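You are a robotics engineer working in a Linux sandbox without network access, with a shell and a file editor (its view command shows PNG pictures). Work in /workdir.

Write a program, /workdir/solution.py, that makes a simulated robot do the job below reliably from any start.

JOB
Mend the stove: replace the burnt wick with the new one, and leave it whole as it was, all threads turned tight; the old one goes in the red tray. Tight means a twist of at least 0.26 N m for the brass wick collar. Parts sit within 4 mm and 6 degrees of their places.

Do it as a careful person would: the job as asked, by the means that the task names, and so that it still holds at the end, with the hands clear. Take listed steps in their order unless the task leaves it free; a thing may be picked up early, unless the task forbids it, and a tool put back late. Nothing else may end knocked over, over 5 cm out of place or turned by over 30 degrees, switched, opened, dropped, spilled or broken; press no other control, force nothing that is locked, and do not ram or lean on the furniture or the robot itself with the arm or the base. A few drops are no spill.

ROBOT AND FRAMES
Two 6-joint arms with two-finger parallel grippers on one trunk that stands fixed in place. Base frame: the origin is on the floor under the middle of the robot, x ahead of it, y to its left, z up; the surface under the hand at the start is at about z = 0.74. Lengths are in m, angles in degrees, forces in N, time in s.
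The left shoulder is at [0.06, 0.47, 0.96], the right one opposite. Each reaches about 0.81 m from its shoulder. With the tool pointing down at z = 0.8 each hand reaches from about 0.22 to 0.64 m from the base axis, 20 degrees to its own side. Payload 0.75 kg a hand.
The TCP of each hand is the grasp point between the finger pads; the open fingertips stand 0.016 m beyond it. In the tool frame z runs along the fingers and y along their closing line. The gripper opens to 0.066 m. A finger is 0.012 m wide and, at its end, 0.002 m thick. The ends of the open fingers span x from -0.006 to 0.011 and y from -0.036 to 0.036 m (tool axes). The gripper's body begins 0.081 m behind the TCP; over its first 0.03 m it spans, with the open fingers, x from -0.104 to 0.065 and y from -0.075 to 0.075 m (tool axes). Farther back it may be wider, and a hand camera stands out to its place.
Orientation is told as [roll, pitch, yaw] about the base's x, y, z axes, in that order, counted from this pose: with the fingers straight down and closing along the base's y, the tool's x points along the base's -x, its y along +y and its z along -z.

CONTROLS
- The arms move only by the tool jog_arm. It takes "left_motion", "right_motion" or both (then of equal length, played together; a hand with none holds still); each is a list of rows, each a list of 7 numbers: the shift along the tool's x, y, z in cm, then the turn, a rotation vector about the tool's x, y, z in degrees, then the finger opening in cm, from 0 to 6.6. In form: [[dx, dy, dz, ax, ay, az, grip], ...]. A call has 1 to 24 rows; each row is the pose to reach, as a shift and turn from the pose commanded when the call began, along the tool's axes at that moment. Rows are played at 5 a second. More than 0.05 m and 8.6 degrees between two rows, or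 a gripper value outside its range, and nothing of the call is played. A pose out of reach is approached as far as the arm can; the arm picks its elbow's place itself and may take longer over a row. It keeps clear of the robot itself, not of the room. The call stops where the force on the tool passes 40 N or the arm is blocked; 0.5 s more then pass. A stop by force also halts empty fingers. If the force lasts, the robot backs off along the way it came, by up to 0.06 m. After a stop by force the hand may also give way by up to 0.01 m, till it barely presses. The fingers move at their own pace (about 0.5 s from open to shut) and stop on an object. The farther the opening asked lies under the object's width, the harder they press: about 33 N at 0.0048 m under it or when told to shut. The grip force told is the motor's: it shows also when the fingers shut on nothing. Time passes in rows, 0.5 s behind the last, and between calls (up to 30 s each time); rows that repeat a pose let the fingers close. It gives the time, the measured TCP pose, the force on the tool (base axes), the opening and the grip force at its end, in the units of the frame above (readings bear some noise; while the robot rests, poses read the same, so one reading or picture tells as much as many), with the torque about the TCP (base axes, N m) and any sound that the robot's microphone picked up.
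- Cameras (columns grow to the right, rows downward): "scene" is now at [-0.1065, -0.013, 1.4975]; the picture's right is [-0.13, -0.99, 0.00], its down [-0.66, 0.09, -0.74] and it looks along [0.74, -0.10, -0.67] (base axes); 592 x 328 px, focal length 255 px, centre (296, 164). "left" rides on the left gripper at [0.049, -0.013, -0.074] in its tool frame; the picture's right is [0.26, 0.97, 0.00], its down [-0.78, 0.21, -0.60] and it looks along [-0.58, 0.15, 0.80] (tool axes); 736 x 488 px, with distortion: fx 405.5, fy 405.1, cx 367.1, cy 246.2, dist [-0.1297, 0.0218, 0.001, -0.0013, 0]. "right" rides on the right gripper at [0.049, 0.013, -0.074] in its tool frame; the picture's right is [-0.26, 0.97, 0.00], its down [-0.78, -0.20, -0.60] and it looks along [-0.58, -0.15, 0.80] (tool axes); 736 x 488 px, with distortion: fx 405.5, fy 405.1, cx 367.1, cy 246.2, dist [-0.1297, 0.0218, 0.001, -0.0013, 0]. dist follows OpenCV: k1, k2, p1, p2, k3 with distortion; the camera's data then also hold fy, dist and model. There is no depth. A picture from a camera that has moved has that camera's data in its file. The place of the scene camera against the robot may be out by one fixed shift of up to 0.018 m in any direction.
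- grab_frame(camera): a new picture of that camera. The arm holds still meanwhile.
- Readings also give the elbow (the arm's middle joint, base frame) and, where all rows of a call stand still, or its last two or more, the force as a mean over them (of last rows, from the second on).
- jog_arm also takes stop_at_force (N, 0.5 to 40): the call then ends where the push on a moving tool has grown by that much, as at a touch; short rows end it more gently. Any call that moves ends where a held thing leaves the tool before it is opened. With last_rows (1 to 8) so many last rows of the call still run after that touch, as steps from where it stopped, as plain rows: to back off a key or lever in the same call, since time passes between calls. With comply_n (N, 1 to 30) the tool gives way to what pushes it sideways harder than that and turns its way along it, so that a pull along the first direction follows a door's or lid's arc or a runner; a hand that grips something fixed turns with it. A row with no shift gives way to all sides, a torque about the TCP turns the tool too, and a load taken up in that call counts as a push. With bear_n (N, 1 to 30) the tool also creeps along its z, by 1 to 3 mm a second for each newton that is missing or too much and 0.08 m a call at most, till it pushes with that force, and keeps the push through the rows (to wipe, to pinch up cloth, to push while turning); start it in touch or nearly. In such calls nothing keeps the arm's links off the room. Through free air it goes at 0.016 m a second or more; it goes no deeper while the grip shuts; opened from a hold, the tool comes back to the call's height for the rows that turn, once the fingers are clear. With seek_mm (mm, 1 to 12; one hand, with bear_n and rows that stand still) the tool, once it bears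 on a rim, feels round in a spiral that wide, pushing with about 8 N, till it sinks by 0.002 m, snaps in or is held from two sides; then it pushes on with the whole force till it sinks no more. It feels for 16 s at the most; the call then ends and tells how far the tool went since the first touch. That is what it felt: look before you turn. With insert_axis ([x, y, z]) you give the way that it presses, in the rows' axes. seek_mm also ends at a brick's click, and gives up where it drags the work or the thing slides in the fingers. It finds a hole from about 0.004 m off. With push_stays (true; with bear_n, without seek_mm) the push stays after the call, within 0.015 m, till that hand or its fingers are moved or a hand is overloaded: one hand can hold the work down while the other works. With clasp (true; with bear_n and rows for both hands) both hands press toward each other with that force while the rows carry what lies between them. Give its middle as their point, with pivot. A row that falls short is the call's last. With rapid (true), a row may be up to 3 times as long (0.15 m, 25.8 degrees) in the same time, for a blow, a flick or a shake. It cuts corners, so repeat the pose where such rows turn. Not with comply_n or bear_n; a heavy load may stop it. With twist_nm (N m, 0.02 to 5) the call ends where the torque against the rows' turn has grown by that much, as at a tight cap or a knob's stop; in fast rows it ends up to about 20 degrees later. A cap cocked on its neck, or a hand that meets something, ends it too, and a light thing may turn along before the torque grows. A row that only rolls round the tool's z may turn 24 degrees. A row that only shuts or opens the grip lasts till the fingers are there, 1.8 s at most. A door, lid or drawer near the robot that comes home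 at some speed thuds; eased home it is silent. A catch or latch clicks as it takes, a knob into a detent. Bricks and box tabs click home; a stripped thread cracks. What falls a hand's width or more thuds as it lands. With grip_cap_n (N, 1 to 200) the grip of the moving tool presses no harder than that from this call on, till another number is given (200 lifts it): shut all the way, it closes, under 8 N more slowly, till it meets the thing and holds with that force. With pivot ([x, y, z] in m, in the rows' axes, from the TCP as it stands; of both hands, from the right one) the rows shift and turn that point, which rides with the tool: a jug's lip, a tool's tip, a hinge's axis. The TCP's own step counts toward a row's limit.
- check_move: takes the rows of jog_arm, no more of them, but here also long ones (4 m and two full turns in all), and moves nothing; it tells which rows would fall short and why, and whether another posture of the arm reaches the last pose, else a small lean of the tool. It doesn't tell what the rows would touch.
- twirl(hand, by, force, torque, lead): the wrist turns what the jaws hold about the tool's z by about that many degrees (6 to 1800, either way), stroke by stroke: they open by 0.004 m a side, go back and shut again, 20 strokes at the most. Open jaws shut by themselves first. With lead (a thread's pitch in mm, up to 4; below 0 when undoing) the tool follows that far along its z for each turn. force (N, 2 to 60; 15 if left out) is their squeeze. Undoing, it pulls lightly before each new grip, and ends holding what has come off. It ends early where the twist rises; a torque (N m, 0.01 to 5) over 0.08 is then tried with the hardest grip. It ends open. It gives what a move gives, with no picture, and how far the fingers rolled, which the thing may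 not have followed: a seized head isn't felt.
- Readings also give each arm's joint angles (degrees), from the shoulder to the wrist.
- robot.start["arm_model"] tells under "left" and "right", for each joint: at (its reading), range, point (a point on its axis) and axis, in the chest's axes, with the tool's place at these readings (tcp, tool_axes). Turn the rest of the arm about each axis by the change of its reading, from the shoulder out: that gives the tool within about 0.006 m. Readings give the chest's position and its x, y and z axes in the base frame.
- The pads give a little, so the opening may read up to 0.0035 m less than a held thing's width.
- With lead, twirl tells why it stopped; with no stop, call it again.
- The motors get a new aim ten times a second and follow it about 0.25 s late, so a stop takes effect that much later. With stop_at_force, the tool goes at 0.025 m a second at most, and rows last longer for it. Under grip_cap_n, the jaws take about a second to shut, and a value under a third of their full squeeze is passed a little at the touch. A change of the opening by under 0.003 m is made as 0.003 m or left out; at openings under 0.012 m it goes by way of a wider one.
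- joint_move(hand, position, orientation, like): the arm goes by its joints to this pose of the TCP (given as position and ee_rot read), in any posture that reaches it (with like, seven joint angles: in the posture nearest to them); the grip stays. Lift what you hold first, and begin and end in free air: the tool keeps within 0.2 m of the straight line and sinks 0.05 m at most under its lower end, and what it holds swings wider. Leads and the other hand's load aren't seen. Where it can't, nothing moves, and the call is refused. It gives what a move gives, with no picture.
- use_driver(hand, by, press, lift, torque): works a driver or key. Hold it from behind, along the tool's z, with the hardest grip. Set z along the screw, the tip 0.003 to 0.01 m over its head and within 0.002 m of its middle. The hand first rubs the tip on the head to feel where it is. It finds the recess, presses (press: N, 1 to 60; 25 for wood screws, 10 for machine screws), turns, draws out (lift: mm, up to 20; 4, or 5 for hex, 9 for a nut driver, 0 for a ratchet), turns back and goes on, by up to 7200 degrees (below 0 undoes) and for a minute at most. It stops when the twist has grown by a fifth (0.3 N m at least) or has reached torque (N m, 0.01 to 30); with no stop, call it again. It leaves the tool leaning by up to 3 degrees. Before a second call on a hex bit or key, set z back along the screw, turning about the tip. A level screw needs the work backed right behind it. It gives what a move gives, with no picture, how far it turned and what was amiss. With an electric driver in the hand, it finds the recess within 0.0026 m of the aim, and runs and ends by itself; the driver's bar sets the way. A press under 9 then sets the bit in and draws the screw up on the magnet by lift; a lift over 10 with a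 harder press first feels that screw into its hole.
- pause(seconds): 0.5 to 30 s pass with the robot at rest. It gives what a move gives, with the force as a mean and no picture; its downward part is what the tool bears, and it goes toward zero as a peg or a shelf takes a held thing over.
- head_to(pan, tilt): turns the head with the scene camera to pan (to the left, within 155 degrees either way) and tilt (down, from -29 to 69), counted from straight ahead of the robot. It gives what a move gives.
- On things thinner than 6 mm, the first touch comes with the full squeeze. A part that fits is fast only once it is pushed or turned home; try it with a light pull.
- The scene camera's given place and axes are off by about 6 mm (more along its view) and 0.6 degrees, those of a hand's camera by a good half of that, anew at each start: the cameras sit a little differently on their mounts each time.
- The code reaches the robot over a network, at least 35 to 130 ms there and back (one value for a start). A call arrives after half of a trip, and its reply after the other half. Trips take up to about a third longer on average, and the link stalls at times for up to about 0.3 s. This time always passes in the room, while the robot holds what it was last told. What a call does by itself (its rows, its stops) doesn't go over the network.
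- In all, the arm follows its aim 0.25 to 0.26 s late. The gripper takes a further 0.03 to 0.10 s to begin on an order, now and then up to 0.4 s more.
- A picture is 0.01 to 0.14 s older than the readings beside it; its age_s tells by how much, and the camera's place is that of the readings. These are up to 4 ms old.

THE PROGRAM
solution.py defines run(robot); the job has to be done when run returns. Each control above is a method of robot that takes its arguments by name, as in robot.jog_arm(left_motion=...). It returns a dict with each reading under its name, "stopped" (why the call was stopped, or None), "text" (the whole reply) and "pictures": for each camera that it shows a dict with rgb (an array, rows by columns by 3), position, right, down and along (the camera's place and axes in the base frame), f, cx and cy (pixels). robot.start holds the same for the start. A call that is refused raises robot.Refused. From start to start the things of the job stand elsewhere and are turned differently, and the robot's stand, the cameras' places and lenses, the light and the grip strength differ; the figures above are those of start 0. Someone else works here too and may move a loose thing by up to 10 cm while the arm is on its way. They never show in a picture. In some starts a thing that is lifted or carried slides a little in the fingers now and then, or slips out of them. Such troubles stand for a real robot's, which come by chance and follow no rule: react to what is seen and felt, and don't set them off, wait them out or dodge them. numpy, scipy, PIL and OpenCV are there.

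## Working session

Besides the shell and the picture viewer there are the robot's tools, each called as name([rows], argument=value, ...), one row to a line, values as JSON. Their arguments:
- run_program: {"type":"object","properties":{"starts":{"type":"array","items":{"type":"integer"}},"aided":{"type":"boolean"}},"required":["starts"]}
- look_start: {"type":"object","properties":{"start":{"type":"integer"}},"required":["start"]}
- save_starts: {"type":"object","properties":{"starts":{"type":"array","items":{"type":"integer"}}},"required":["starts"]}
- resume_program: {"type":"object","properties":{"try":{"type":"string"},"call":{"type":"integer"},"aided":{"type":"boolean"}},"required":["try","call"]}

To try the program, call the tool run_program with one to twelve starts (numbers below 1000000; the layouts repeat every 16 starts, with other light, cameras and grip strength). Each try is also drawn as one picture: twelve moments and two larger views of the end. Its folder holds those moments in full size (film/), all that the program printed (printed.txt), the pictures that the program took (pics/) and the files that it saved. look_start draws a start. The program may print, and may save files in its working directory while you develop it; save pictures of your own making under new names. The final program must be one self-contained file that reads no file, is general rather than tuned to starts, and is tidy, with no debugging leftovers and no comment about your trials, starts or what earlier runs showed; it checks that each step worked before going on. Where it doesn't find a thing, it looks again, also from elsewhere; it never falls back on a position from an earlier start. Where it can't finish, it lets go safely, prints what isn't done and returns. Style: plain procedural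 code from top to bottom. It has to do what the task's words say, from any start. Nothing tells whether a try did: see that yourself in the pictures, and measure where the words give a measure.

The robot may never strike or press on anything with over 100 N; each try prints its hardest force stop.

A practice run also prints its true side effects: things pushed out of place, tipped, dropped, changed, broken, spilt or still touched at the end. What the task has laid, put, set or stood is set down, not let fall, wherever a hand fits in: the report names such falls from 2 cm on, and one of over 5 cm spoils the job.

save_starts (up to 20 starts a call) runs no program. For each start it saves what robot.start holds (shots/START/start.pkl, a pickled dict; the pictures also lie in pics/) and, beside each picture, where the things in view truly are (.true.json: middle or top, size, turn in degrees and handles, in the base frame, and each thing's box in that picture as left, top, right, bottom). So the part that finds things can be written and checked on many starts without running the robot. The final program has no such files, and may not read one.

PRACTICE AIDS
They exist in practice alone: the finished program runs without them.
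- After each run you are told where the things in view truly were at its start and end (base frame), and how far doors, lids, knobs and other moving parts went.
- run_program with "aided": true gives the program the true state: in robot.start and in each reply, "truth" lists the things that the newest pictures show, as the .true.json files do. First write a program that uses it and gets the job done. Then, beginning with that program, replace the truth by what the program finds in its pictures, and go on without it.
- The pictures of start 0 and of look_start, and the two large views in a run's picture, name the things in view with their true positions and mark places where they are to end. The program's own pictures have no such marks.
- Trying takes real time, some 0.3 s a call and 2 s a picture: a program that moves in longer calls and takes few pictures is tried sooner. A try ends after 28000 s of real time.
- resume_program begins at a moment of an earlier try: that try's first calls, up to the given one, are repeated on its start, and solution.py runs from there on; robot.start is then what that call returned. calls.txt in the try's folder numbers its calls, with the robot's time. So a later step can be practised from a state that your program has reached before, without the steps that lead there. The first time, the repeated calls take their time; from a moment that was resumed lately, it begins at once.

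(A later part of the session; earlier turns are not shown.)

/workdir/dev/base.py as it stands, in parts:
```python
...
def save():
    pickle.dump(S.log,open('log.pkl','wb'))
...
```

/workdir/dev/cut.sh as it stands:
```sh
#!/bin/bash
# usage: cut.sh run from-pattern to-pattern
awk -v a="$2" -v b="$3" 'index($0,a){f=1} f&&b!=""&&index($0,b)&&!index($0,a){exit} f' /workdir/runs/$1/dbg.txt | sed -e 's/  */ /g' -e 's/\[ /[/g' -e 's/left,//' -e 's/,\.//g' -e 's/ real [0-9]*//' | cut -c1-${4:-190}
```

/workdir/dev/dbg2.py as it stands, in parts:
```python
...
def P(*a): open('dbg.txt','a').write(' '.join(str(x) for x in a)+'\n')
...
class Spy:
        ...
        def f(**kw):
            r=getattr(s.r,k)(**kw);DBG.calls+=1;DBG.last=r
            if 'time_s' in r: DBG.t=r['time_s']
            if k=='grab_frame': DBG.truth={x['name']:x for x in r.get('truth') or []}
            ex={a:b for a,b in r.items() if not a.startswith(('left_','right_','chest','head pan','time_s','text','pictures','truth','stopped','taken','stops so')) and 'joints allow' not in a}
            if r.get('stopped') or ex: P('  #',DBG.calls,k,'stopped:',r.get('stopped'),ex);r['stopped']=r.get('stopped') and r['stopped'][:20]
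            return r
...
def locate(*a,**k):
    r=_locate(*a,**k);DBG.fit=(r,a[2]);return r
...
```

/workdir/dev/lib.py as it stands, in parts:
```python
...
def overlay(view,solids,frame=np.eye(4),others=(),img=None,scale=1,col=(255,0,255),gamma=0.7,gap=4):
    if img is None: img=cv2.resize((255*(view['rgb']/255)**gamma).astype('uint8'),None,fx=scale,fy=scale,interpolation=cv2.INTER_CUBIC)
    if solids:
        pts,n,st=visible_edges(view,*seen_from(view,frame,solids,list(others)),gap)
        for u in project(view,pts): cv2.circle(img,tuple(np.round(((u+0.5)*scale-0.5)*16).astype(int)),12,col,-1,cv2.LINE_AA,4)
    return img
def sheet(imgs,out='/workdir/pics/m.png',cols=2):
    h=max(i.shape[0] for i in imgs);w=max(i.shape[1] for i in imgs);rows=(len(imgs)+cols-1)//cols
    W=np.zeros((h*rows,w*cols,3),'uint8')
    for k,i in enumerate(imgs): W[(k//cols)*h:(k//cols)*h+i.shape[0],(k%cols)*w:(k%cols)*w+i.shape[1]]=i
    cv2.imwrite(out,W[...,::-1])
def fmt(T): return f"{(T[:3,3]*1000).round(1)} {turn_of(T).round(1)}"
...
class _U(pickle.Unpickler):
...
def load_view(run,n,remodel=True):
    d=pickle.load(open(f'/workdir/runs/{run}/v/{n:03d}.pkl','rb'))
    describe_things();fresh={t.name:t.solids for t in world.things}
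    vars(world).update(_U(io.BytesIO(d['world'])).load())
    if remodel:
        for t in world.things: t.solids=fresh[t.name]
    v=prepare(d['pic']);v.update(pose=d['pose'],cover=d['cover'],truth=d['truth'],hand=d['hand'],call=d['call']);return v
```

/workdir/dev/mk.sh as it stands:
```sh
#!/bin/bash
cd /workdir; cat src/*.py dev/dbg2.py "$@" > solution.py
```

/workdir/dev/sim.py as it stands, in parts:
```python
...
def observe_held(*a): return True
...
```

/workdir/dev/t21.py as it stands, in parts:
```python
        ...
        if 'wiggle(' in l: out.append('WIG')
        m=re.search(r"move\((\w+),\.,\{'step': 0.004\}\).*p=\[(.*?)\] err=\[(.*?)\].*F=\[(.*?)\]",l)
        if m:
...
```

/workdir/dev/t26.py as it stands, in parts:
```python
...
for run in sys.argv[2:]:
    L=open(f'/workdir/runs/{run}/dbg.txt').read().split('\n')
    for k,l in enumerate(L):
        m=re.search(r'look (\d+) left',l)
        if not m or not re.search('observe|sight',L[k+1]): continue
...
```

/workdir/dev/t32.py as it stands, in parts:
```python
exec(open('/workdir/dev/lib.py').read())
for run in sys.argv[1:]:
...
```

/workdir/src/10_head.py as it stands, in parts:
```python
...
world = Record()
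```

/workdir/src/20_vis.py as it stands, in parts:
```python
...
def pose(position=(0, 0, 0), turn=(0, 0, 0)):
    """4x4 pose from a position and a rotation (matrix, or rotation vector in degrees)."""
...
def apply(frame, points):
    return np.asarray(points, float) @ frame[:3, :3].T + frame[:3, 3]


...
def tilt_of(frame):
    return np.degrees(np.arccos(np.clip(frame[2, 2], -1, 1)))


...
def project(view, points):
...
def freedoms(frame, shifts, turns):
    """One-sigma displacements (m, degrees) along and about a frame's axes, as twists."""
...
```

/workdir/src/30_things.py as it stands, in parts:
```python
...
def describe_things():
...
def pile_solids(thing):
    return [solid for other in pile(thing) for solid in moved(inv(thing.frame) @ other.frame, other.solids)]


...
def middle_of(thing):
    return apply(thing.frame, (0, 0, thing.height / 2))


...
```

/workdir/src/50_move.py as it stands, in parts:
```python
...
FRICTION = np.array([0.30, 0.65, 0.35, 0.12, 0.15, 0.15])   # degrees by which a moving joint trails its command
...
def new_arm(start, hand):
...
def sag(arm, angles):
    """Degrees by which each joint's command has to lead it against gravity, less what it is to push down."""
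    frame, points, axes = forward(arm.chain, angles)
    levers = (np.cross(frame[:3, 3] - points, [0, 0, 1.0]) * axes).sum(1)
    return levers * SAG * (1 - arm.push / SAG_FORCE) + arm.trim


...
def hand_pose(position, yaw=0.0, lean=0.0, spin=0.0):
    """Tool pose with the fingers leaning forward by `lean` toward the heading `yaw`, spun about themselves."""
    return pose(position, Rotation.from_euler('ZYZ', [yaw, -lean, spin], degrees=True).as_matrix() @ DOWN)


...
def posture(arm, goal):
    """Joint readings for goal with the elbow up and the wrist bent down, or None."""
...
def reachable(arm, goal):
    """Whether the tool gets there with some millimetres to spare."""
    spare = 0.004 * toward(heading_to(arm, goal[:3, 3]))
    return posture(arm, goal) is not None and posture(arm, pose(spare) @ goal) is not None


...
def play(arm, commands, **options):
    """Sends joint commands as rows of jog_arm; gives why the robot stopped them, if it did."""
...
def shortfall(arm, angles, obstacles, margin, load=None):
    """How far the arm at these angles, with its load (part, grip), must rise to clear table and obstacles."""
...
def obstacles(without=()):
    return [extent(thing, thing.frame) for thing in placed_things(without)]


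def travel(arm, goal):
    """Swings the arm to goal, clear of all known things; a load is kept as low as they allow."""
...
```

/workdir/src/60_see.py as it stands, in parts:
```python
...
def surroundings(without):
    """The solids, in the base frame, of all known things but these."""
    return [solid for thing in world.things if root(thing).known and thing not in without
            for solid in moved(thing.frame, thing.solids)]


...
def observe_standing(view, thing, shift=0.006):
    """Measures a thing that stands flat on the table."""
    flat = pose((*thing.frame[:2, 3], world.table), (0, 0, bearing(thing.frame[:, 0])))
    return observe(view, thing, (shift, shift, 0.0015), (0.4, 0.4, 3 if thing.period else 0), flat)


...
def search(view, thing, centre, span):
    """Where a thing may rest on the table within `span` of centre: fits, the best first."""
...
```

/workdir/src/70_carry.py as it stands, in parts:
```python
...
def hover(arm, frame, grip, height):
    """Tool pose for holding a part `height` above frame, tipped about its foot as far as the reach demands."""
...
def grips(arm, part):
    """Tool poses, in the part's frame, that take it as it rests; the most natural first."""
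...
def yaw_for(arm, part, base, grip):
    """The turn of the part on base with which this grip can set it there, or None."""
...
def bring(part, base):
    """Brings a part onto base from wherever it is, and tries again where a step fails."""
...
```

```bash
cd /workdir && bash dev/cut.sh 019_start4 'bring(wick collar,tank' 'run_collar_down' 200 | grep -v "press(\|set_fingers\|lift_off\|let_go" | sed -n '9,48p'; echo; bash dev/cut.sh 019_start9 'bring(burner cone,tank' 'set_down' 200 | head -24
```

```text
 move(.,{'step': 0.007}) -> calls 1 p=[363. 285.7 801.4] err=[-2.2 1.2 -1.7] 0.4deg F=[0.5 0.7 -1. ] Tz=0.0 gap=47.0 q6=4.6
 settle(0.005) -> calls 0 p=[363. 285.7 801.4] err=[-2.2 1.2 -1.7] 0.4deg F=[0.5 0.7 -1. ] Tz=0.0 gap=47.0 q6=4.6
 set_down(tank) [call 313 t 648]
 travel(.) -> calls 1 p=[548.5 299.5 921.6] err=[-3. 1.3 -1.1] 0.4deg F=[-2.8 1. -1.5] Tz=0.0 gap=47.0 q6=4.5
 look 56 left call 315
 observe_held(.,left) -> True sh 0.78 n 242 moved [0.3 0.1 0.4] [-0.1 -0.5 -0. ] at [546.5 300.8 881.5] tilt 0.5 yaw -87.0 truth d=[0. -2. 2.] tilt 0 yaw -89.0
 observe(.,tank) -> True sh 0.66 n 110 moved [-0.6 -0.9 2.2] [-0.3 -0.4 0. ] at [549.2 298.4 743. ] tilt 0.4 yaw -88.3 truth d=[12. -3. -25.] tilt 0 yaw -89.0
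 lower(.,0.039) [call 315 t 652]
 move(.) -> calls 1 p=[548.6 298.8 896.7] err=[-2.9 0.7 0.7] 0.5deg F=[1.9 -0.4 -1. ] Tz=-0.05 gap=47.0 q6=4.5
 settle(0.0008) -> calls 5 p=[553.1 298.7 898.6] err=[1.7 0.7 2.5] 0.5deg F=[-0.3 1.4 -0.6] Tz=0.01 gap=47.0 q6=4.3
 move(.,{'step': 0.004}) -> calls 1 p=[554.3 298.6 885.8] err=[2.9 0.5 5.8] 0.9deg F=[-1. -0.1 0. ] Tz=0.01 gap=47.0 q6=4.4
 move(.,{'step': 0.004}) -> calls 1 p=[554.4 296.9 867.4] err=[3. -1.2 20.3] 1.8deg F=[-4.3 2. 15. ] Tz=-0.04 gap=47.0 q6=4.4
 wiggle(.,0.004) [call 323 t 670]
 move(.) -> calls 1 p=[551.9 296.5 867.5] err=[0.4 -1.6 4.1] 0.6deg F=[-1.7 0.3 -1.2] Tz=0.0 gap=47.0 q6=4.5
 move(.,{'step': 0.004}) -> calls 1 p=[554.3 295.8 865.6] err=[2.9 -2.2 18.6] 1.5deg F=[-7.3 2.1 12.6] Tz=0.04 gap=47.0 q6=4.5
 wiggle(.,0.006) [call 325 t 677]
 move(.) -> calls 1 p=[552.5 297.7 866.1] err=[1.1 -0.3 4.5] 0.7deg F=[-2.7 0.5 -1.2] Tz=0.03 gap=47.0 q6=4.3
 move(.,{'step': 0.004}) -> calls 1 p=[553.8 296.9 864.1] err=[2.4 -1.2 17. ] 1.5deg F=[-2.8 0.5 12.7] Tz=0.01 gap=47.0 q6=4.5
 wiggle(.,0.008) [call 327 t 684]
 move(.) -> calls 1 p=[551.9 297.1 864.6] err=[0.5 -1. 4.6] 0.8deg F=[0. -0.8 -0.9] Tz=0.04 gap=47.0 q6=4.2
 move(.,{'step': 0.004}) -> calls 1 p=[553. 296. 861.1] err=[1.6 -2.1 14. ] 1.3deg F=[-2.1 0.1 9. ] Tz=0.03 gap=47.0 q6=4.5
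 lower(.,0.039) -> False
 move(.) -> calls 1 p=[550.8 297.6 922.9] err=[-0.6 -0.5 0.6] 0.1deg F=[-2.9 0.8 -1.5] Tz=0.0 gap=47.0 q6=4.5
 !! set_down(tank) the wick collar does not go down on the tank
 set_down(tank) [call 330 t 695]
 travel(.) -> calls 1 p=[552.2 299.1 921.9] err=[0.7 1. -0.4] 0.2deg F=[1.8 -0.8 -1.7] Tz=-0.02 gap=47.0 q6=4.3
 look 57 left call 332
 observe_held(.,left) -> False sh 0.16 n 50 moved [3.5 0.9 2.3] [2.8 -0.5 -0. ] at [550.1 300.2 881.9] tilt 0.3 yaw -87.0 truth d=[3. -4. -2.] tilt 8 yaw -90.0
 observe(.,tank) -> True sh 0.41 n 77 moved [-1.7 -3. 2.1] [0. -0.4 0. ] at [548. 296.5 742.9] tilt 0.4 yaw -88.3 truth d=[12. -5. -25.] tilt 0 yaw -90.0
 lower(.,0.039) [call 332 t 697]
 move(.) -> calls 1 p=[552.7 298.5 900.5] err=[1.3 0.5 4.5] 0.8deg F=[4.3 -1.7 -0.8] Tz=-0.03 gap=47.0 q6=4.3
 settle(0.0008) -> calls 5 p=[550.8 298.4 891.3] err=[-0.6 0.3 -4.7] 0.4deg F=[5.8 -1.5 -0.4] Tz=0.05 gap=47.0 q6=4.6
 move(.,{'step': 0.004}) -> calls 1 p=[551.1 297.9 882.1] err=[-0.3 -0.2 2.1] 0.5deg F=[-2.5 1. -1.3] Tz=-0.03 gap=47.0 q6=4.4
 move(.,{'step': 0.004}) -> calls 1 p=[551.4 295.6 848.4] err=[-0. -2.5 1.3] 0.3deg F=[1.1 -1. 0.1] Tz=0.04 gap=47.0 q6=4.6
 move(.) -> calls 1 p=[551.6 295.5 848.4] err=[0.1 -2.6 0.1] 0.4deg F=[3.9 -2.3 0.5] Tz=0.01 gap=46.8 q6=4.6
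 lower(.,0.039) -> True
 move(.) -> calls 1 p=[550.4 296.5 881.5] err=[-1. -1.6 -4.6] 0.6deg F=[-1.4 0.2 -0.7] Tz=0.04 gap=63.8 q6=4.8
 look 58 left call 345
 observe(.,tank) -> True sh 0.56 n 315 moved [-1.8 -2.6 0.5] [-0.1 -0.2 0. ] at [547.8 296.8 741.2] tilt 0.2 yaw -88.3 truth d=[12. -4. -26.] tilt 0 yaw -90.0
 observe(.,wick collar) -> True sh 0.79 n 195 moved [-0. -0. -0.1] [0. 0.2 -0. ] at [547.5 296.9 811.1] tilt 0.1 yaw -86.9 truth d=[1. -3. 2.] tilt 0 yaw -91.0

bring(burner cone,tank) [call 360 t 732]
 plan_carry(burner cone,tank) -> left lean 15
 pick_up(burner cone) [call 360 t 732]
 travel(.) -> calls 1 p=[462. 376.4 854.3] err=[-4.3 -3.6 0.4] 1.2deg F=[1.2 -0.4 0.5] Tz=0.01 gap=66.0 q6=4.9
 look 57 left call 362
 observe(.,burner cone) -> True sh 0.71 n 96 moved [-1.1 -0.2 0.4] [-0.2 0.6 -0. ] at [461.6 379.6 741.6] tilt 1.1 yaw -73.1 truth d=[0. 0. 2.] tilt 0 yaw -72.0
 move(.) -> calls 1 p=[471.3 375.4 841.7] err=[5.7 -4.6 22.4] 3.2deg F=[-6.5 1.3 25. ] Tz=0.3 gap=66.0 q6=3.8
 # 364 jog_arm stopped: stopped in row 3 (left hand): the force on the tool passed its limit at 49 N (the readings are from after the stop); the commanded pose is now the measured one {}
 settle(0.0013) -> calls 1 p=[472.3 377.5 842.6] err=[0. 0. 0.] 0.0deg F=[-1.3 0.5 3.1] Tz=0.03 gap=65.8 q6=2.5
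 set_fingers(0.0,20.0) -> calls 1 p=[472.4 376.3 842.6] err=[0.1 -1.2 -0. ] 0.2deg F=[-0.1 0.8 0.3] Tz=-0.03 gap=0.0 q6=2.8
 set_fingers(6.6) -> calls 1 p=[472.1 376.7 842.6] err=[-0.2 -0.8 -0. ] 0.1deg F=[-0.7 1. 0.3] Tz=0.0 gap=65.8 q6=2.8
 !! pick_up(burner cone) the fingers did not close on the burner cone as they should
 plan_carry(burner cone,tank) -> left lean 15
 pick_up(burner cone) [call 366 t 745]
 travel(.) -> calls 1 p=[464.2 378.2 851.6] err=[-1.3 -1.8 -2.7] 0.4deg F=[1.8 -0.6 -0.5] Tz=0.03 gap=65.8 q6=2.0
 look 58 left call 368
 observe(.,burner cone) -> True sh 0.66 n 90 moved [8.7 0.3 0.2] [0. 0. 0.] at [470.2 379.9 741.7] tilt 1.1 yaw -73.1 truth d=[-0. 0. 2.] tilt 0 yaw -74.0
 move(.) -> calls 1 p=[474.1 378.1 817.2] err=[-0.2 -2.1 -2.3] 0.4deg F=[1.4 -1. -0.4] Tz=0.02 gap=65.8 q6=0.7
 settle(0.0013) -> calls 5 p=[474.7 382.2 819.6] err=[0.4 1.9 0.1] 0.4deg F=[-0.4 0.2 0. ] Tz=-0.05 gap=65.8 q6=1.1
 set_fingers(0.0,20.0) -> calls 1 p=[474.6 381.3 819.7] err=[0.3 1.1 0.2] 0.4deg F=[0.1 -0.5 0. ] Tz=0.03 gap=57.2 q6=1.2
 lift_off(left) [call 375 t 761]
 move(.,{'step': 0.007}) -> calls 1 p=[473.7 381.5 838.8] err=[-0.6 1.3 -0.7] 0.2deg F=[-0.9 -0.1 -0.6] Tz=0.05 gap=56.4 q6=1.0
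 settle(0.005) -> calls 0 p=[473.7 381.5 838.8] err=[-0.6 1.3 -0.7] 0.2deg F=[-0.9 -0.1 -0.6] Tz=0.05 gap=56.4 q6=1.0
```

```bash
cd /workdir && cat > dev/x2.py <<'E'

def run(robot):
    vars(world).update(robot=Spy(robot), table=0.74, near_edge=0.22, far_edge=0.76, head_error=np.zeros(3), parks={})
    world.arms = {hand: new_arm(robot.start, hand) for hand in ('left', 'right')}
    describe_things();arm=world.arms['left'];out=[]
    travel(arm,hand_pose((0.5,0.42,0.9),-6,5))
    base=arm.aim+sag(arm,arm.aim)
    # hysteresis loops of all joints together
    seq=[0]+list(np.arange(1,7)*0.5)+list(3-np.arange(1,13)*0.5)+list(-3+np.arange(1,13)*0.5)+[0,1,0,-1,0,0.5,-0.5,0]
    for k in seq:
        play(arm,[base+k*FRICTION]*3);out.append(np.r_[k,(arm.angles-arm.aim)/FRICTION])
    np.save('loop.npy',np.array(out))
E
bash dev/mk.sh dev/x2.py
```

```text
(no output)
```

run_program(starts=[4,9,10,3], aided=true)

```text
start 4: the program ran to its end; ended at 52 s after 40 calls; force stops 0; side effects: none; picture: runs/020_start4/film.png
truly, at the start (base frame, m): new wick middle [0.459, 0.044, 0.763], turned -76.0 degrees; flame spreader middle [0.55, 0.3, 0.86], turned -90.0 degrees; burner cone middle [0.55, 0.3, 0.844], turned -90.0 degrees; stove chimney middle [0.55, 0.3, 0.85], turned -90.0 degrees; stove top plate middle [0.55, 0.3, 0.902], turned -90.0 degrees; iron pan rest middle [0.55, 0.3, 0.913], turned -90.0 degrees; stove scrap top [0.604, -0.051, 0.744], turned -88.0 degrees; paraffin stove tank middle [0.539, 0.301, 0.799], turned -90.0 degrees; red tray middle [0.604, -0.051, 0.755], turned -88.0 degrees
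truly, at the end (base frame, m): new wick middle [0.459, 0.044, 0.763], turned -76.0 degrees; flame spreader middle [0.55, 0.3, 0.86], turned -90.0 degrees; burner cone middle [0.55, 0.3, 0.844], turned -90.0 degrees; stove chimney middle [0.55, 0.3, 0.85], turned -90.0 degrees; stove top plate middle [0.551, 0.299, 0.902], turned -90.0 degrees; iron pan rest middle [0.551, 0.299, 0.913], turned -90.0 degrees; stove scrap top [0.604, -0.051, 0.744], turned -88.0 degrees; paraffin stove tank middle [0.539, 0.301, 0.799], turned -90.0 degrees; paraffin stove leaflet middle [0.823, 0.19, 0.873], turned -81.0 degrees; red tray middle [0.604, -0.051, 0.755], turned -88.0 degrees

start 9: the program ran to its end; ended at 51 s after 40 calls; force stops 0; side effects: none; picture: runs/020_start9/film.png
truly, at the start (base frame, m): new wick middle [0.398, 0.026, 0.763], turned 147.0 degrees; flame spreader middle [0.55, 0.2, 0.86], turned -90.0 degrees; burner cone middle [0.55, 0.2, 0.844], turned -90.0 degrees; stove chimney middle [0.55, 0.2, 0.85], turned -90.0 degrees; stove top plate middle [0.55, 0.2, 0.902], turned -90.0 degrees; iron pan rest middle [0.55, 0.2, 0.913], turned -90.0 degrees; stove scrap top [0.581, 0.015, 0.744], turned 88.0 degrees; paraffin stove tank middle [0.539, 0.201, 0.799], turned -90.0 degrees; red tray middle [0.581, 0.015, 0.755], turned 88.0 degrees
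truly, at the end (base frame, m): new wick middle [0.398, 0.026, 0.763], turned 147.0 degrees; flame spreader middle [0.55, 0.2, 0.86], turned -90.0 degrees; burner cone middle [0.55, 0.2, 0.844], turned -90.0 degrees; stove chimney middle [0.55, 0.2, 0.85], turned -90.0 degrees; stove top plate middle [0.55, 0.2, 0.902], turned -90.0 degrees; iron pan rest middle [0.55, 0.2, 0.913], turned -90.0 degrees; stove scrap top [0.581, 0.015, 0.744], turned 88.0 degrees; paraffin stove tank middle [0.539, 0.201, 0.799], turned -90.0 degrees; red tray middle [0.581, 0.015, 0.755], turned 88.0 degrees

start 10: the program ran to its end; ended at 48 s after 40 calls; force stops 0; side effects: none; picture: runs/020_start10/film.png
truly, at the start (base frame, m): new wick middle [0.398, -0.048, 0.763], turned 166.0 degrees; burner cone middle [0.55, 0.25, 0.844], turned -90.0 degrees; stove chimney middle [0.55, 0.25, 0.85], turned -90.0 degrees; stove top plate middle [0.55, 0.25, 0.902], turned -90.0 degrees; iron pan rest middle [0.55, 0.25, 0.913], turned -90.0 degrees; stove scrap top [0.527, -0.009, 0.744], turned -120.0 degrees; paraffin stove tank middle [0.539, 0.251, 0.799], turned -90.0 degrees; red tray middle [0.527, -0.009, 0.755], turned -120.0 degrees
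truly, at the end (base frame, m): new wick middle [0.398, -0.048, 0.763], turned 166.0 degrees; burner cone middle [0.55, 0.25, 0.844], turned -90.0 degrees; stove chimney middle [0.55, 0.25, 0.85], turned -90.0 degrees; stove top plate middle [0.55, 0.25, 0.902], turned -90.0 degrees; iron pan rest middle [0.55, 0.25, 0.913], turned -90.0 degrees; stove scrap top [0.527, -0.009, 0.744], turned -120.0 degrees; paraffin stove tank middle [0.539, 0.251, 0.799], turned -90.0 degrees; red tray middle [0.527, -0.009, 0.755], turned -120.0 degrees; paraffin stove leaflet middle [0.817, 0.175, 0.873], turned -91.0 degrees

start 3: the program ran to its end; ended at 50 s after 40 calls; force stops 0; side effects: none; picture: runs/020_start3/film.png
truly, at the start (base frame, m): new wick middle [0.313, 0.023, 0.763], turned 125.0 degrees; flame spreader middle [0.55, 0.2, 0.86], turned -90.0 degrees; burner cone middle [0.55, 0.2, 0.844], turned -90.0 degrees; stove chimney middle [0.55, 0.2, 0.85], turned -90.0 degrees; stove top plate middle [0.55, 0.2, 0.902], turned -90.0 degrees; iron pan rest middle [0.55, 0.2, 0.913], turned -90.0 degrees; stove scrap top [0.536, -0.007, 0.744], turned -55.0 degrees; paraffin stove tank middle [0.538, 0.201, 0.799], turned -90.0 degrees; red tray middle [0.536, -0.007, 0.755], turned -55.0 degrees
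truly, at the end (base frame, m): new wick middle [0.313, 0.023, 0.763], turned 125.0 degrees; flame spreader middle [0.55, 0.2, 0.86], turned -90.0 degrees; burner cone middle [0.55, 0.2, 0.844], turned -90.0 degrees; stove chimney middle [0.55, 0.2, 0.85], turned -90.0 degrees; stove top plate middle [0.55, 0.2, 0.902], turned -90.0 degrees; iron pan rest middle [0.55, 0.2, 0.913], turned -90.0 degrees; stove scrap top [0.536, -0.007, 0.744], turned -55.0 degrees; paraffin stove tank middle [0.538, 0.201, 0.799], turned -90.0 degrees; red tray middle [0.536, -0.007, 0.755], turned -55.0 degrees; paraffin stove leaflet middle [0.831, 0.295, 0.873], turned -74.0 degrees
```

```bash
cd /workdir && cat > dev/t33.py <<'E'
import numpy as np,cv2,sys
W=np.full((4*200,6*200,3),255,'uint8')
for r,s in enumerate((4,9,10,3)):
    d=np.load(f'/workdir/runs/020_start{s}/loop.npy')
    for j in range(6):
        o=np.array([j*200+100,r*200+100]);P=lambda x,y:tuple((o+np.array([x,-y])*25).astype(int).tolist())
        cv2.line(W,P(-3.5,0),P(3.5,0),(200,200,200));cv2.line(W,P(0,-3.5),P(0,3.5),(200,200,200));cv2.line(W,P(-3,-3),P(3,3),(220,220,220))
        y=d[:,1+j]-(d[6:31,1+j].max()+d[6:31,1+j].min())/2
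        for k in range(len(d)-1): cv2.line(W,P(d[k,0],y[k]),P(d[k+1,0],y[k+1]),(255,0,0) if k<30 else (0,0,255));cv2.circle(W,P(d[k,0],y[k]),2,(0,0,0),-1)
    print(s,'half width',((d[12,1:]-d[24,1:])/2).round(2),'tail',(d[30:,1:4]).round(2).tolist())
cv2.imwrite('/workdir/pics/m.png',W)
E
python3 dev/t33.py
```

```text
4 half width [0.65 0.87 0.6  1.36 0.93 0.39] tail [[2.12, 2.02, 2.16], [1.05, 1.41, 0.68], [1.02, 1.4, 0.71], [0.91, 1.26, 0.7], [-0.35, 0.28, 0.04], [-0.28, 0.29, 0.1], [0.27, 0.27, 0.05], [-0.03, 0.28, 0.13], [-0.05, 0.27, 0.05]]
9 half width [ 0.3   0.91  0.99  1.18 -0.46 -0.59] tail [[2.26, 2.45, 1.27], [0.37, 1.54, 0.65], [0.36, 1.54, 0.35], [0.35, 1.54, -0.46], [-0.26, 0.92, -1.91], [-0.27, 0.9, -1.91], [-0.26, 0.86, -1.12], [-0.29, 0.86, -1.12], [-0.29, 0.78, -1.05]]
10 half width [0.82 1.06 0.68 0.18 0.92 0.95] tail [[2.0, 2.13, 2.05], [0.99, 1.36, 1.12], [0.99, 1.34, 1.11], [0.97, 1.11, 0.94], [-0.39, 0.19, 0.34], [-0.39, 0.18, 0.34], [0.2, 0.18, 0.33], [0.04, 0.14, 0.26], [0.18, 0.14, 0.25]]
3 half width [1.24 1.16 0.6  0.69 1.65 0.59] tail [[1.77, 2.61, 2.33], [0.98, 0.95, 2.03], [0.69, 0.9, 1.77], [0.76, 0.87, 1.66], [0.39, 0.44, -0.05], [0.35, 0.47, -0.23], [0.31, 0.46, 0.06], [0.35, 0.46, 0.06], [0.35, 0.35, 0.06]]
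```

View /workdir/pics/m.png

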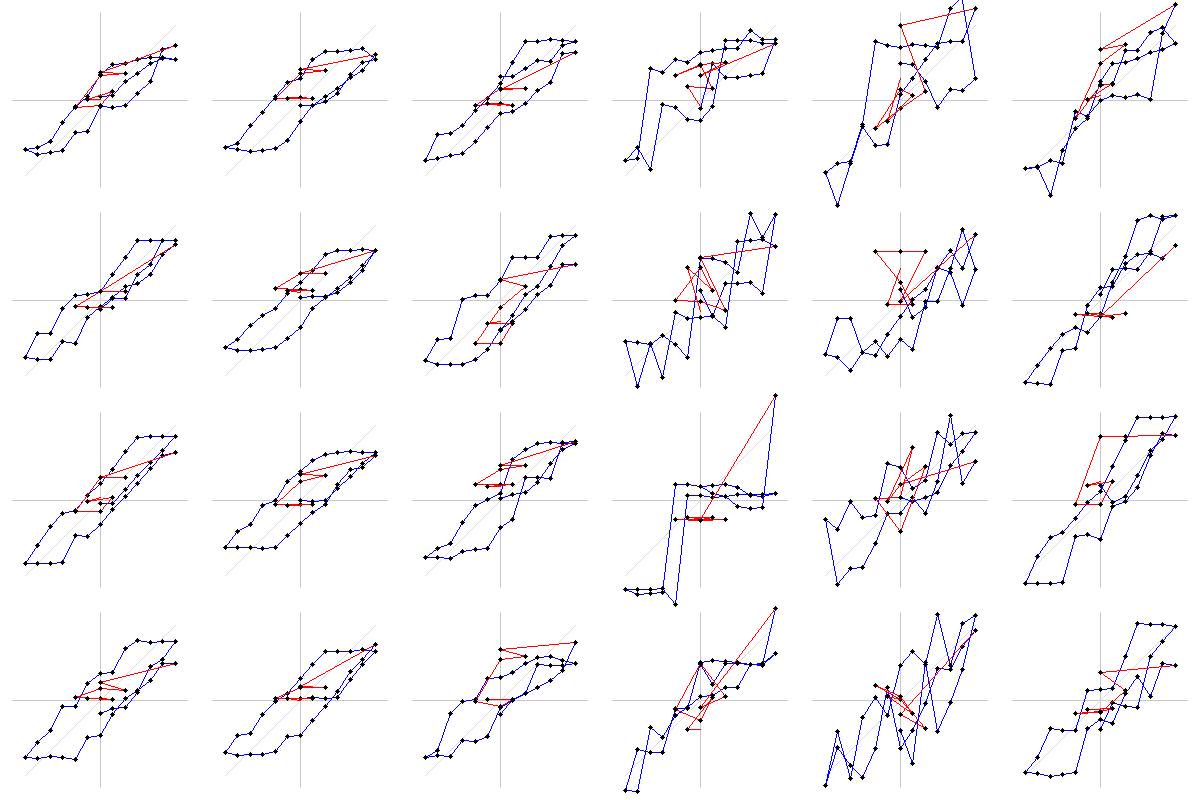

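```bash
cd /workdir && cat > dev/t34.py <<'E'
exec(open('/workdir/dev/lib.py').read())
import re
for name,tn in (('chimney','chimney'),('top plate','top plate'),('pan rest','pan rest')):
  for run in sys.argv[1:]:
    L=open(f'/workdir/runs/{run}/dbg.txt').read().split('\n')
    ks=[k for k,l in enumerate(L) if l.startswith(f'bring({name},') and 'table' not in l]
    if not ks: continue
    k=ks[0];e=next((j for j in range(k+1,len(L)) if L[j].startswith('bring(')),len(L))
    k=max(j for j in range(k,e) if 'set_down' in L[j] and 'call' in L[j])
    n=int(re.search(r'look (\d+)',next(l for l in L[k:e] if 'look' in l)).group(1))
    v=load_view(run,n);arm=world.worker;part=arm.held;T={kk:x for kk,x in v['truth'].items() if 'centre' in x}
    g=lambda n: next((x for k,x in T.items() if n in k),None)
    v2=pickle.load(open(f'/workdir/runs/{run}/v/{n+1:03d}.pkl','rb'))['truth'];g2=lambda n: next((x for k,x in v2.items() if n in k and 'centre' in x),None)
    tank=g('tank') or g2('tank');a=np.radians(tank['yaw']+90);ax=np.array(tank['centre'][:2])+np.array([np.cos(a)*0.0118+np.sin(a)*0.001,np.sin(a)*0.0118-np.cos(a)*0.001])
    fk=middle_of(part)[:2].copy();observe_held(v,arm);hv=middle_of(part)[:2]
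    prior=world.tank.frame[:2,3].copy();top=part.guide;r=observe_standing(v,world.tank,0.003);bv=world.tank.frame[:2,3]
    tr=np.array(g(tn)['centre'][:2]);f=lambda x:str((x*1000).round(1))
    errs=[re.search(r'err=\[(.*?)\]',l).group(1).split() for l in L[k:e] if re.search(r'^ +(move|settle)\(',l)]
    print(name[:5],run[4:],'held fk',f(fk-tr),'vis',f(hv-tr),'| base prior',f(prior-ax),'vis',f(bv-ax),r,'guide true',f(np.array((g(top.name.replace('tank','xx')) or {'centre':ax})['centre'][:2])-ax),'| hand',errs[1][:2],errs[-2][:2],'| final',f(np.array(g2(tn)['centre'][:2])-ax))
E
export OMP_NUM_THREADS=1 OPENBLAS_NUM_THREADS=1; python3 dev/t34.py 019_start{3,4,8,9,10,11,13} | sed -e 's/  */ /g' -e "s/'//g" -e 's/\[ /[/g'
```

```text
chimn start3 held fk [2.3 -0.8] vis [1.6 0.2] | base prior [0.1 0.3] vis [0.1 0.3] None guide true [0. 0.] | hand [0.2, 0.] [0.7, -0.6] | final [1.2 0. ]
chimn start4 held fk [-0.5 -4.4] vis [0.2 -3.1] | base prior [-0.4 -2.1] vis [-0.4 -2.1] None guide true [0. 0.] | hand [-1.2, -1.2] [-1.3, -0.2] | final [-0.7 0.8]
chimn start8 held fk [1. -2.5] vis [0.9 -2.7] | base prior [0.2 -2.8] vis [0.2 -2.8] None guide true [0. 0.] | hand [-0.2, -0.] [-1.4, 0.3] | final [-1.5 -0.4]
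chimn start9 held fk [2.6 -1.4] vis [0.3 2.3] | base prior [0.9 -0.8] vis [0.9 -0.8] None guide true [0. 0.] | hand [-0.2, -0.1] [-0., 1.3] | final [1.2 -0.8]
chimn start10 held fk [0.8 -1.4] vis [0.2 0.4] | base prior [-0.8 -0.3] vis [-0.8 -0.3] None guide true [0. 0.] | hand [0.7, 0.3] [-0.2, 0.6] | final [-1.7 -0.4]
chimn start11 held fk [0.9 2.3] vis [1.2 3.1] | base prior [0. 3.2] vis [0. 3.2] None guide true [0. 0.] | hand [-0.3, 1.1] [-0.3, 0.1] | final [-0.8 -0.8]
chimn start13 held fk [1. -2.8] vis [0.7 -1.6] | base prior [-0.2 -1.3] vis [-0.2 -1.3] None guide true [0. 0.] | hand [0.2, -0.2] [0.1, -0.3] | final [-0.8 0.4]
top p start3 held fk [1.5 0.9] vis [1.6 1.2] | base prior [2.7 -0.7] vis [1. -0.7] True guide true [1.2 0. ] | hand [-2., -0.1] [-0.9, 0.5] | final [0.2 0. ]
top p start4 held fk [1.1 -4.5] vis [1.1 -2.7] | base prior [0.4 -3. ] vis [0.9 -2.8] True guide true [-0.7 0.8] | hand [0.5, -0.9] [-0.1, -0.3] | final [-1.7 0.8]
top p start8 held fk [3.2 -4.4] vis [3.2 -4.4] | base prior [-0.4 -2.2] vis [-0.4 -1.7] True guide true [-1.5 -0.4] | hand [1.1, 0.4] [0.6, -1.2] | final [-2.5 1.6]
top p start9 held fk [-0.5 0.2] vis [-0.4 2.2] | base prior [2. 0.6] vis [0.4 0.3] True guide true [1.2 -0.8] | hand [-0.6, 1.1] [-0.6, 1.] | final [1.2 0.2]
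top p start10 held fk [-0.1 0.6] vis [0.8 0.7] | base prior [-0.1 -1.2] vis [0.5 -0.4] True guide true [-1.7 -0.4] | hand [-0.6, -0.] [-0.3, -0.1] | final [-1.7 -0.4]
top p start11 held fk [1.5 5.5] vis [1. 3.7] | base prior [-0.5 2.8] vis [-0.3 2.7] True guide true [-0.8 -0.8] | hand [-0.2, 0.4] [-1.1, 0.8] | final [-1.8 0.2]
top p start13 held fk [1.1 0.3] vis [1. -0.8] | base prior [-0.6 -1.8] vis [0.3 -0.7] True guide true [-0.8 0.4] | hand [-0.1, -0.2] [-1.2, 0.] | final [-2.8 0.4]
pan r start3 held fk [1.7 -0.6] vis [1.7 -0.4] | base prior [1.2 -1.1] vis [0.7 -0.4] True guide true [0.2 0. ] | hand [-1.1, 0.4] [0., -0.1] | final [0.2 0. ]
pan r start4 held fk [0.8 -3.6] vis [0.8 -3.7] | base prior [0.7 -2.1] vis [-1.9 -2.2] True guide true [-1.7 0.8] | hand [0., -0.4] [0.6, -2.] | final [-2.7 -0.2]
pan r start8 held fk [1.7 -3.2] vis [1.7 -2.9] | base prior [-0.8 -1.2] vis [-2.6 -1.4] True guide true [-2.5 1.6] | hand [1.3, 0.9] [0.8, 0.7] | final [-2.5 2.6]
pan r start9 held fk [1.8 -0.2] vis [1.7 -0.1] | base prior [2. 2.1] vis [1.5 0.5] True guide true [1.2 0.2] | hand [0.8, 0.7] [-0., 0.7] | final [0.2 3.2]
pan r start10 held fk [0.9 -0.4] vis [0.8 0.4] | base prior [0.5 -1.1] vis [-2.1 -0. ] True guide true [-1.7 -0.4] | hand [0.3, -0.6] [-1.1, 0.4] | final [-3.7 -0.4]
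pan r start11 held fk [1.5 1.7] vis [1.3 2.3] | base prior [-0.2 3.6] vis [-1.4 3.3] True guide true [-1.8 0.2] | hand [-0.6, 0.8] [1., -0.8] | final [-1.8 1.2]
pan r start13 held fk [1.6 -2.6] vis [1.5 -2. ] | base prior [-1. -0.8] vis [-2.5 -1.4] True guide true [-2.8 0.4] | hand [0.3, -1.2] [1.6, -0.8] | final [-1.8 0.4]
```

```bash
cd /workdir && cat > dev/t35.py <<'E'
exec(open('/workdir/dev/lib.py').read())
v=load_view('019_start15',12)
for k,x in v['truth'].items(): print(json.dumps(x)[:330])
ims=[overlay(v,[],scale=0.7)]
v=load_view('019_start3',3);ims.append(overlay(v,pile_solids(world.tank),world.tank.frame,scale=0.7,gap=9))
v=load_view('019_start3',5);ims.append(overlay(v,[],scale=0.7))
v=load_view('019_start12',13);ims.append(overlay(v,[],scale=0.7))
sheet(ims)
E
export OMP_NUM_THREADS=1 OPENBLAS_NUM_THREADS=1; python3 dev/t35.py
```

```text
{"name": "new wick", "centre": [0.612, 0.061, 0.763], "size": [0.047, 0.047, 0.046], "yaw": -50.0, "tilt": 0, "foot_top_z": [0.74, 0.786]}
{"name": "burner cone", "centre": [0.6, 0.25, 0.844], "size": [0.08, 0.08, 0.083], "yaw": -90.0, "tilt": 0, "foot_top_z": [0.803, 0.886]}
{"name": "stove chimney", "centre": [0.6, 0.248, 0.85], "size": [0.204, 0.138, 0.108], "yaw": -86.0, "tilt": 0, "foot_top_z": [0.796, 0.904], "handles": [[0.594, 0.337, 0.857], [0.606, 0.16, 0.857]]}
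{"name": "stove top plate", "centre": [0.628, 0.458, 0.75], "size": [0.164, 0.164, 0.02], "yaw": 43.0, "tilt": 180, "foot_top_z": [0.74, 0.76]}
{"name": "iron pan rest", "centre": [0.331, 0.802, 0.754], "size": [0.149, 0.149, 0.028], "yaw": 5.0, "tilt": 0, "foot_top_z": [0.74, 0.768]}
{"name": "stove scrap", "top": [0.388, 0.103, 0.744], "size": [0.104, 0.104], "yaw": 79.0}
{"name": "paraffin stove tank", "centre": [0.589, 0.251, 0.799], "size": [0.174, 0.195, 0.118], "yaw": -90.0, "tilt": 0, "foot_top_z": [0.74, 0.858]}
{"name": "red tray", "centre": [0.388, 0.103, 0.755], "size": [0.11, 0.11, 0.03], "yaw": 79.0, "tilt": 0, "foot_top_z": [0.74, 0.77]}
{"name": "paraffin stove leaflet", "centre": [0.911, 0.358, 0.873], "size": [0.42, 0.193, 0.265], "yaw": -91.0, "tilt": 0, "foot_top_z": [0.74, 1.005]}
```

View /workdir/pics/m.png

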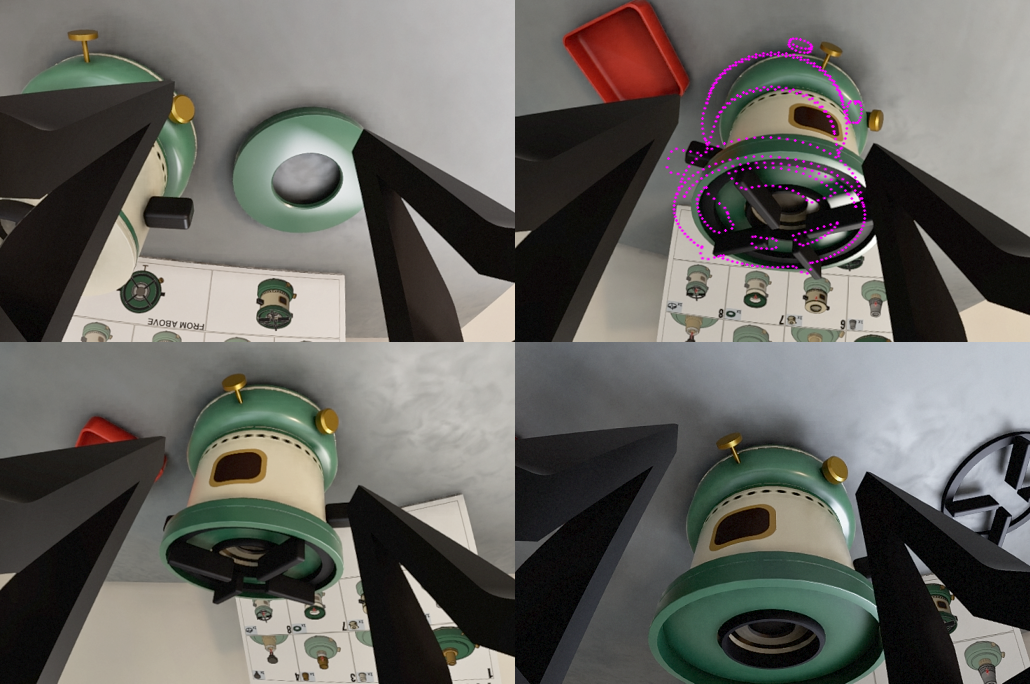

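```bash
cd /workdir && cat > dev/t36.py <<'E'
exec(open('/workdir/dev/lib.py').read())
f=sorted(glob.glob('/workdir/runs/019_start6/s/*new_wick*'))[0]
vars(world).update(_U(open(f,'rb')).load());p=world.new_wick;print(fmt(p.frame))
for arm in world.arms.values():
  for g in list(grips(arm,p))[:10]:
    G=p.frame@g;q=posture(arm,G)
    print(arm.name,round(tilt_of(g@pose(turn=(180,0,0)))),reachable(arm,G),q is not None and [round(1000*shortfall(arm,q,[o],0.002)) for o in obstacles([p])],hover(arm,p.frame,g,0.035) is not None,yaw_for(arm,p,world.tank,g))
ims=[]
import re
for run in ('019_start3','019_start8'):
  L=open(f'/workdir/runs/{run}/dbg.txt').read().split('\n')
  for k,l in enumerate(L):
    if l.startswith('bring(top plate'):
      j=next(j for j in range(k,len(L)) if 'observe_held' in L[j]);n=int(re.search(r'look (\d+)',L[j-1]).group(1))
      v=load_view(run,n);arm=world.worker;observe_held(v,arm);print(run,n)
      ims.append(overlay(v,arm.held.solids,arm.held.frame,surroundings([arm.held]),scale=0.75,gap=8,gamma=0.6))
sheet(ims)
E
export OMP_NUM_THREADS=1 OPENBLAS_NUM_THREADS=1; python3 dev/t36.py
```

```text
[598.8  55.2 740.1] [-0.  0. -0.]
left 10 False False False 7.7743009460969255
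left 20 False False False 7.774300946096933
left 30 False [6, -21, -21, -21, -21, -21, -21, -21, -21, -21] True 7.774300946096933
left 38 True [28, -22, -22, -22, -22, -22, -22, -22, -22, -22] True 7.7743009460969255
left 45 True [30, -22, -22, -22, -22, -22, -22, -22, -22, -22] True -17.225699053903075
left 10 False False False 37.77430094609694
left 20 False False False 37.77430094609694
left 30 False False True 37.77430094609694
left 38 False [10, 1, -22, -22, -22, -22, -22, -22, -22, -22] True 37.77430094609694
left 45 True [16, 13, -22, -22, -22, -22, -22, -22, -22, -22] True 12.774300946096943
right 10 False False False None
right 20 False False False None
right 30 False False False None
right 38 False False False None
right 45 False False False None
right 10 False False False None
right 20 False False False None
right 30 False False False None
right 38 False False False None
right 45 False False False None
019_start3 12
019_start3 62
019_start8 12
019_start8 57
```

View /workdir/pics/m.png

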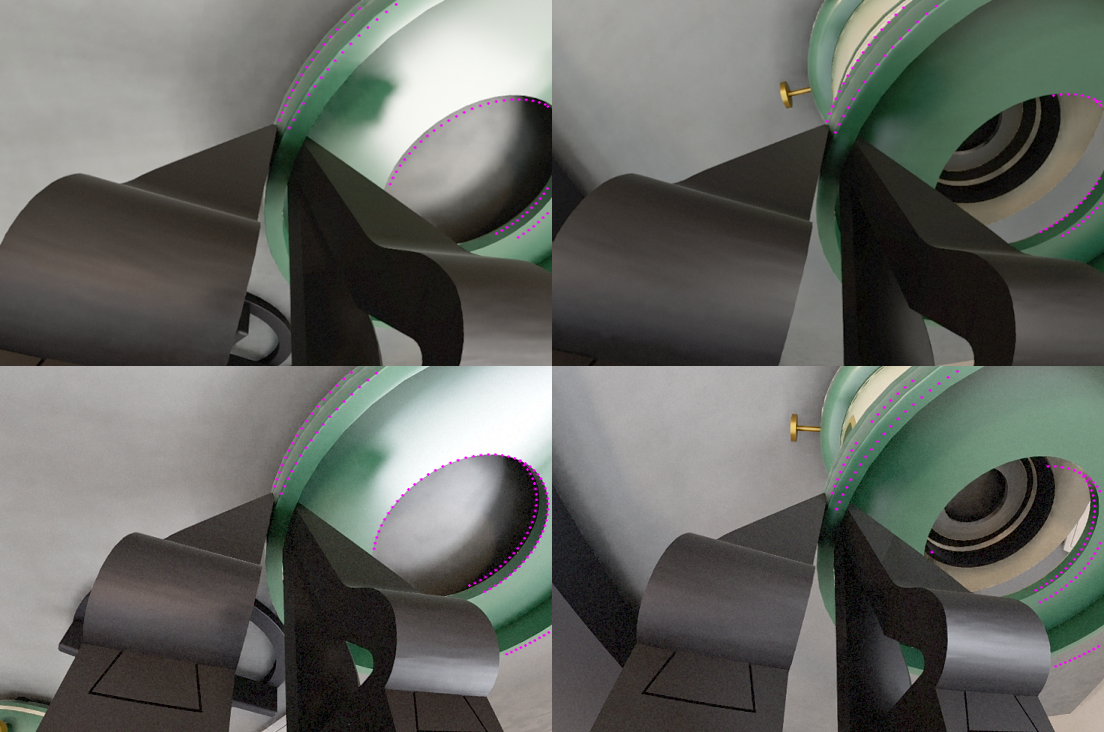

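```bash
cd /workdir && cat > dev/t37.py <<'E'
exec(open('/workdir/dev/lib.py').read())
ims=[]
for run,n in (('019_start3',6),('019_start12',6),('019_start8',5),('019_start10',7)):
    v=load_view(run,n);t=world.tank
    r=locate(v,pile_solids(t),t.frame,freedoms(t.frame,0.01,(2,2,3)),tries=5);r=locate(v,pile_solids(t),r['frame'],freedoms(r['frame'],0.003,(1,1,2)));print(r['share'],fmt(r['frame']))
    A,Z=np.meshgrid(np.radians(np.arange(-40,40,0.125)),np.arange(140,55,-0.2)/1000)
    pts=np.stack([-0.070*np.cos(A),-0.070*np.sin(A),Z],-1)
    px=project(v,apply(inv(v['pose'])@r['frame'],pts)).astype('float32')
    im=cv2.remap(v['rgb'],px,None,cv2.INTER_CUBIC).clip(0,255).astype('uint8')
    for a in range(-40,40,10): cv2.line(im,((a+40)*8,0),((a+40)*8,424),(255,0,255) if a==0 else (0,0,255),1)
    for z in range(60,140,10): cv2.line(im,(0,(140-z)*5),(640,(140-z)*5),(255,0,255) if z==100 else (0,0,255),1)
    ims.append(cv2.resize(im,None,fx=.8,fy=.8,interpolation=cv2.INTER_AREA))
sheet(ims)
E
export OMP_NUM_THREADS=1 OPENBLAS_NUM_THREADS=1; python3 dev/t37.py
```

```text
0.6429909536947972 [554.4 198.2 740.4] [-0.1 -0.2 -0.8]
0.6886371717275982 [549.5 152.2 739.7] [-0.   0.1  0.9]
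0.6599901210598843 [555.7 297.7 740.8] [-0.  -0.2 -0.5]
0.6409817008856783 [547.2 249.  738.7] [0.3 0.3 0.5]
```

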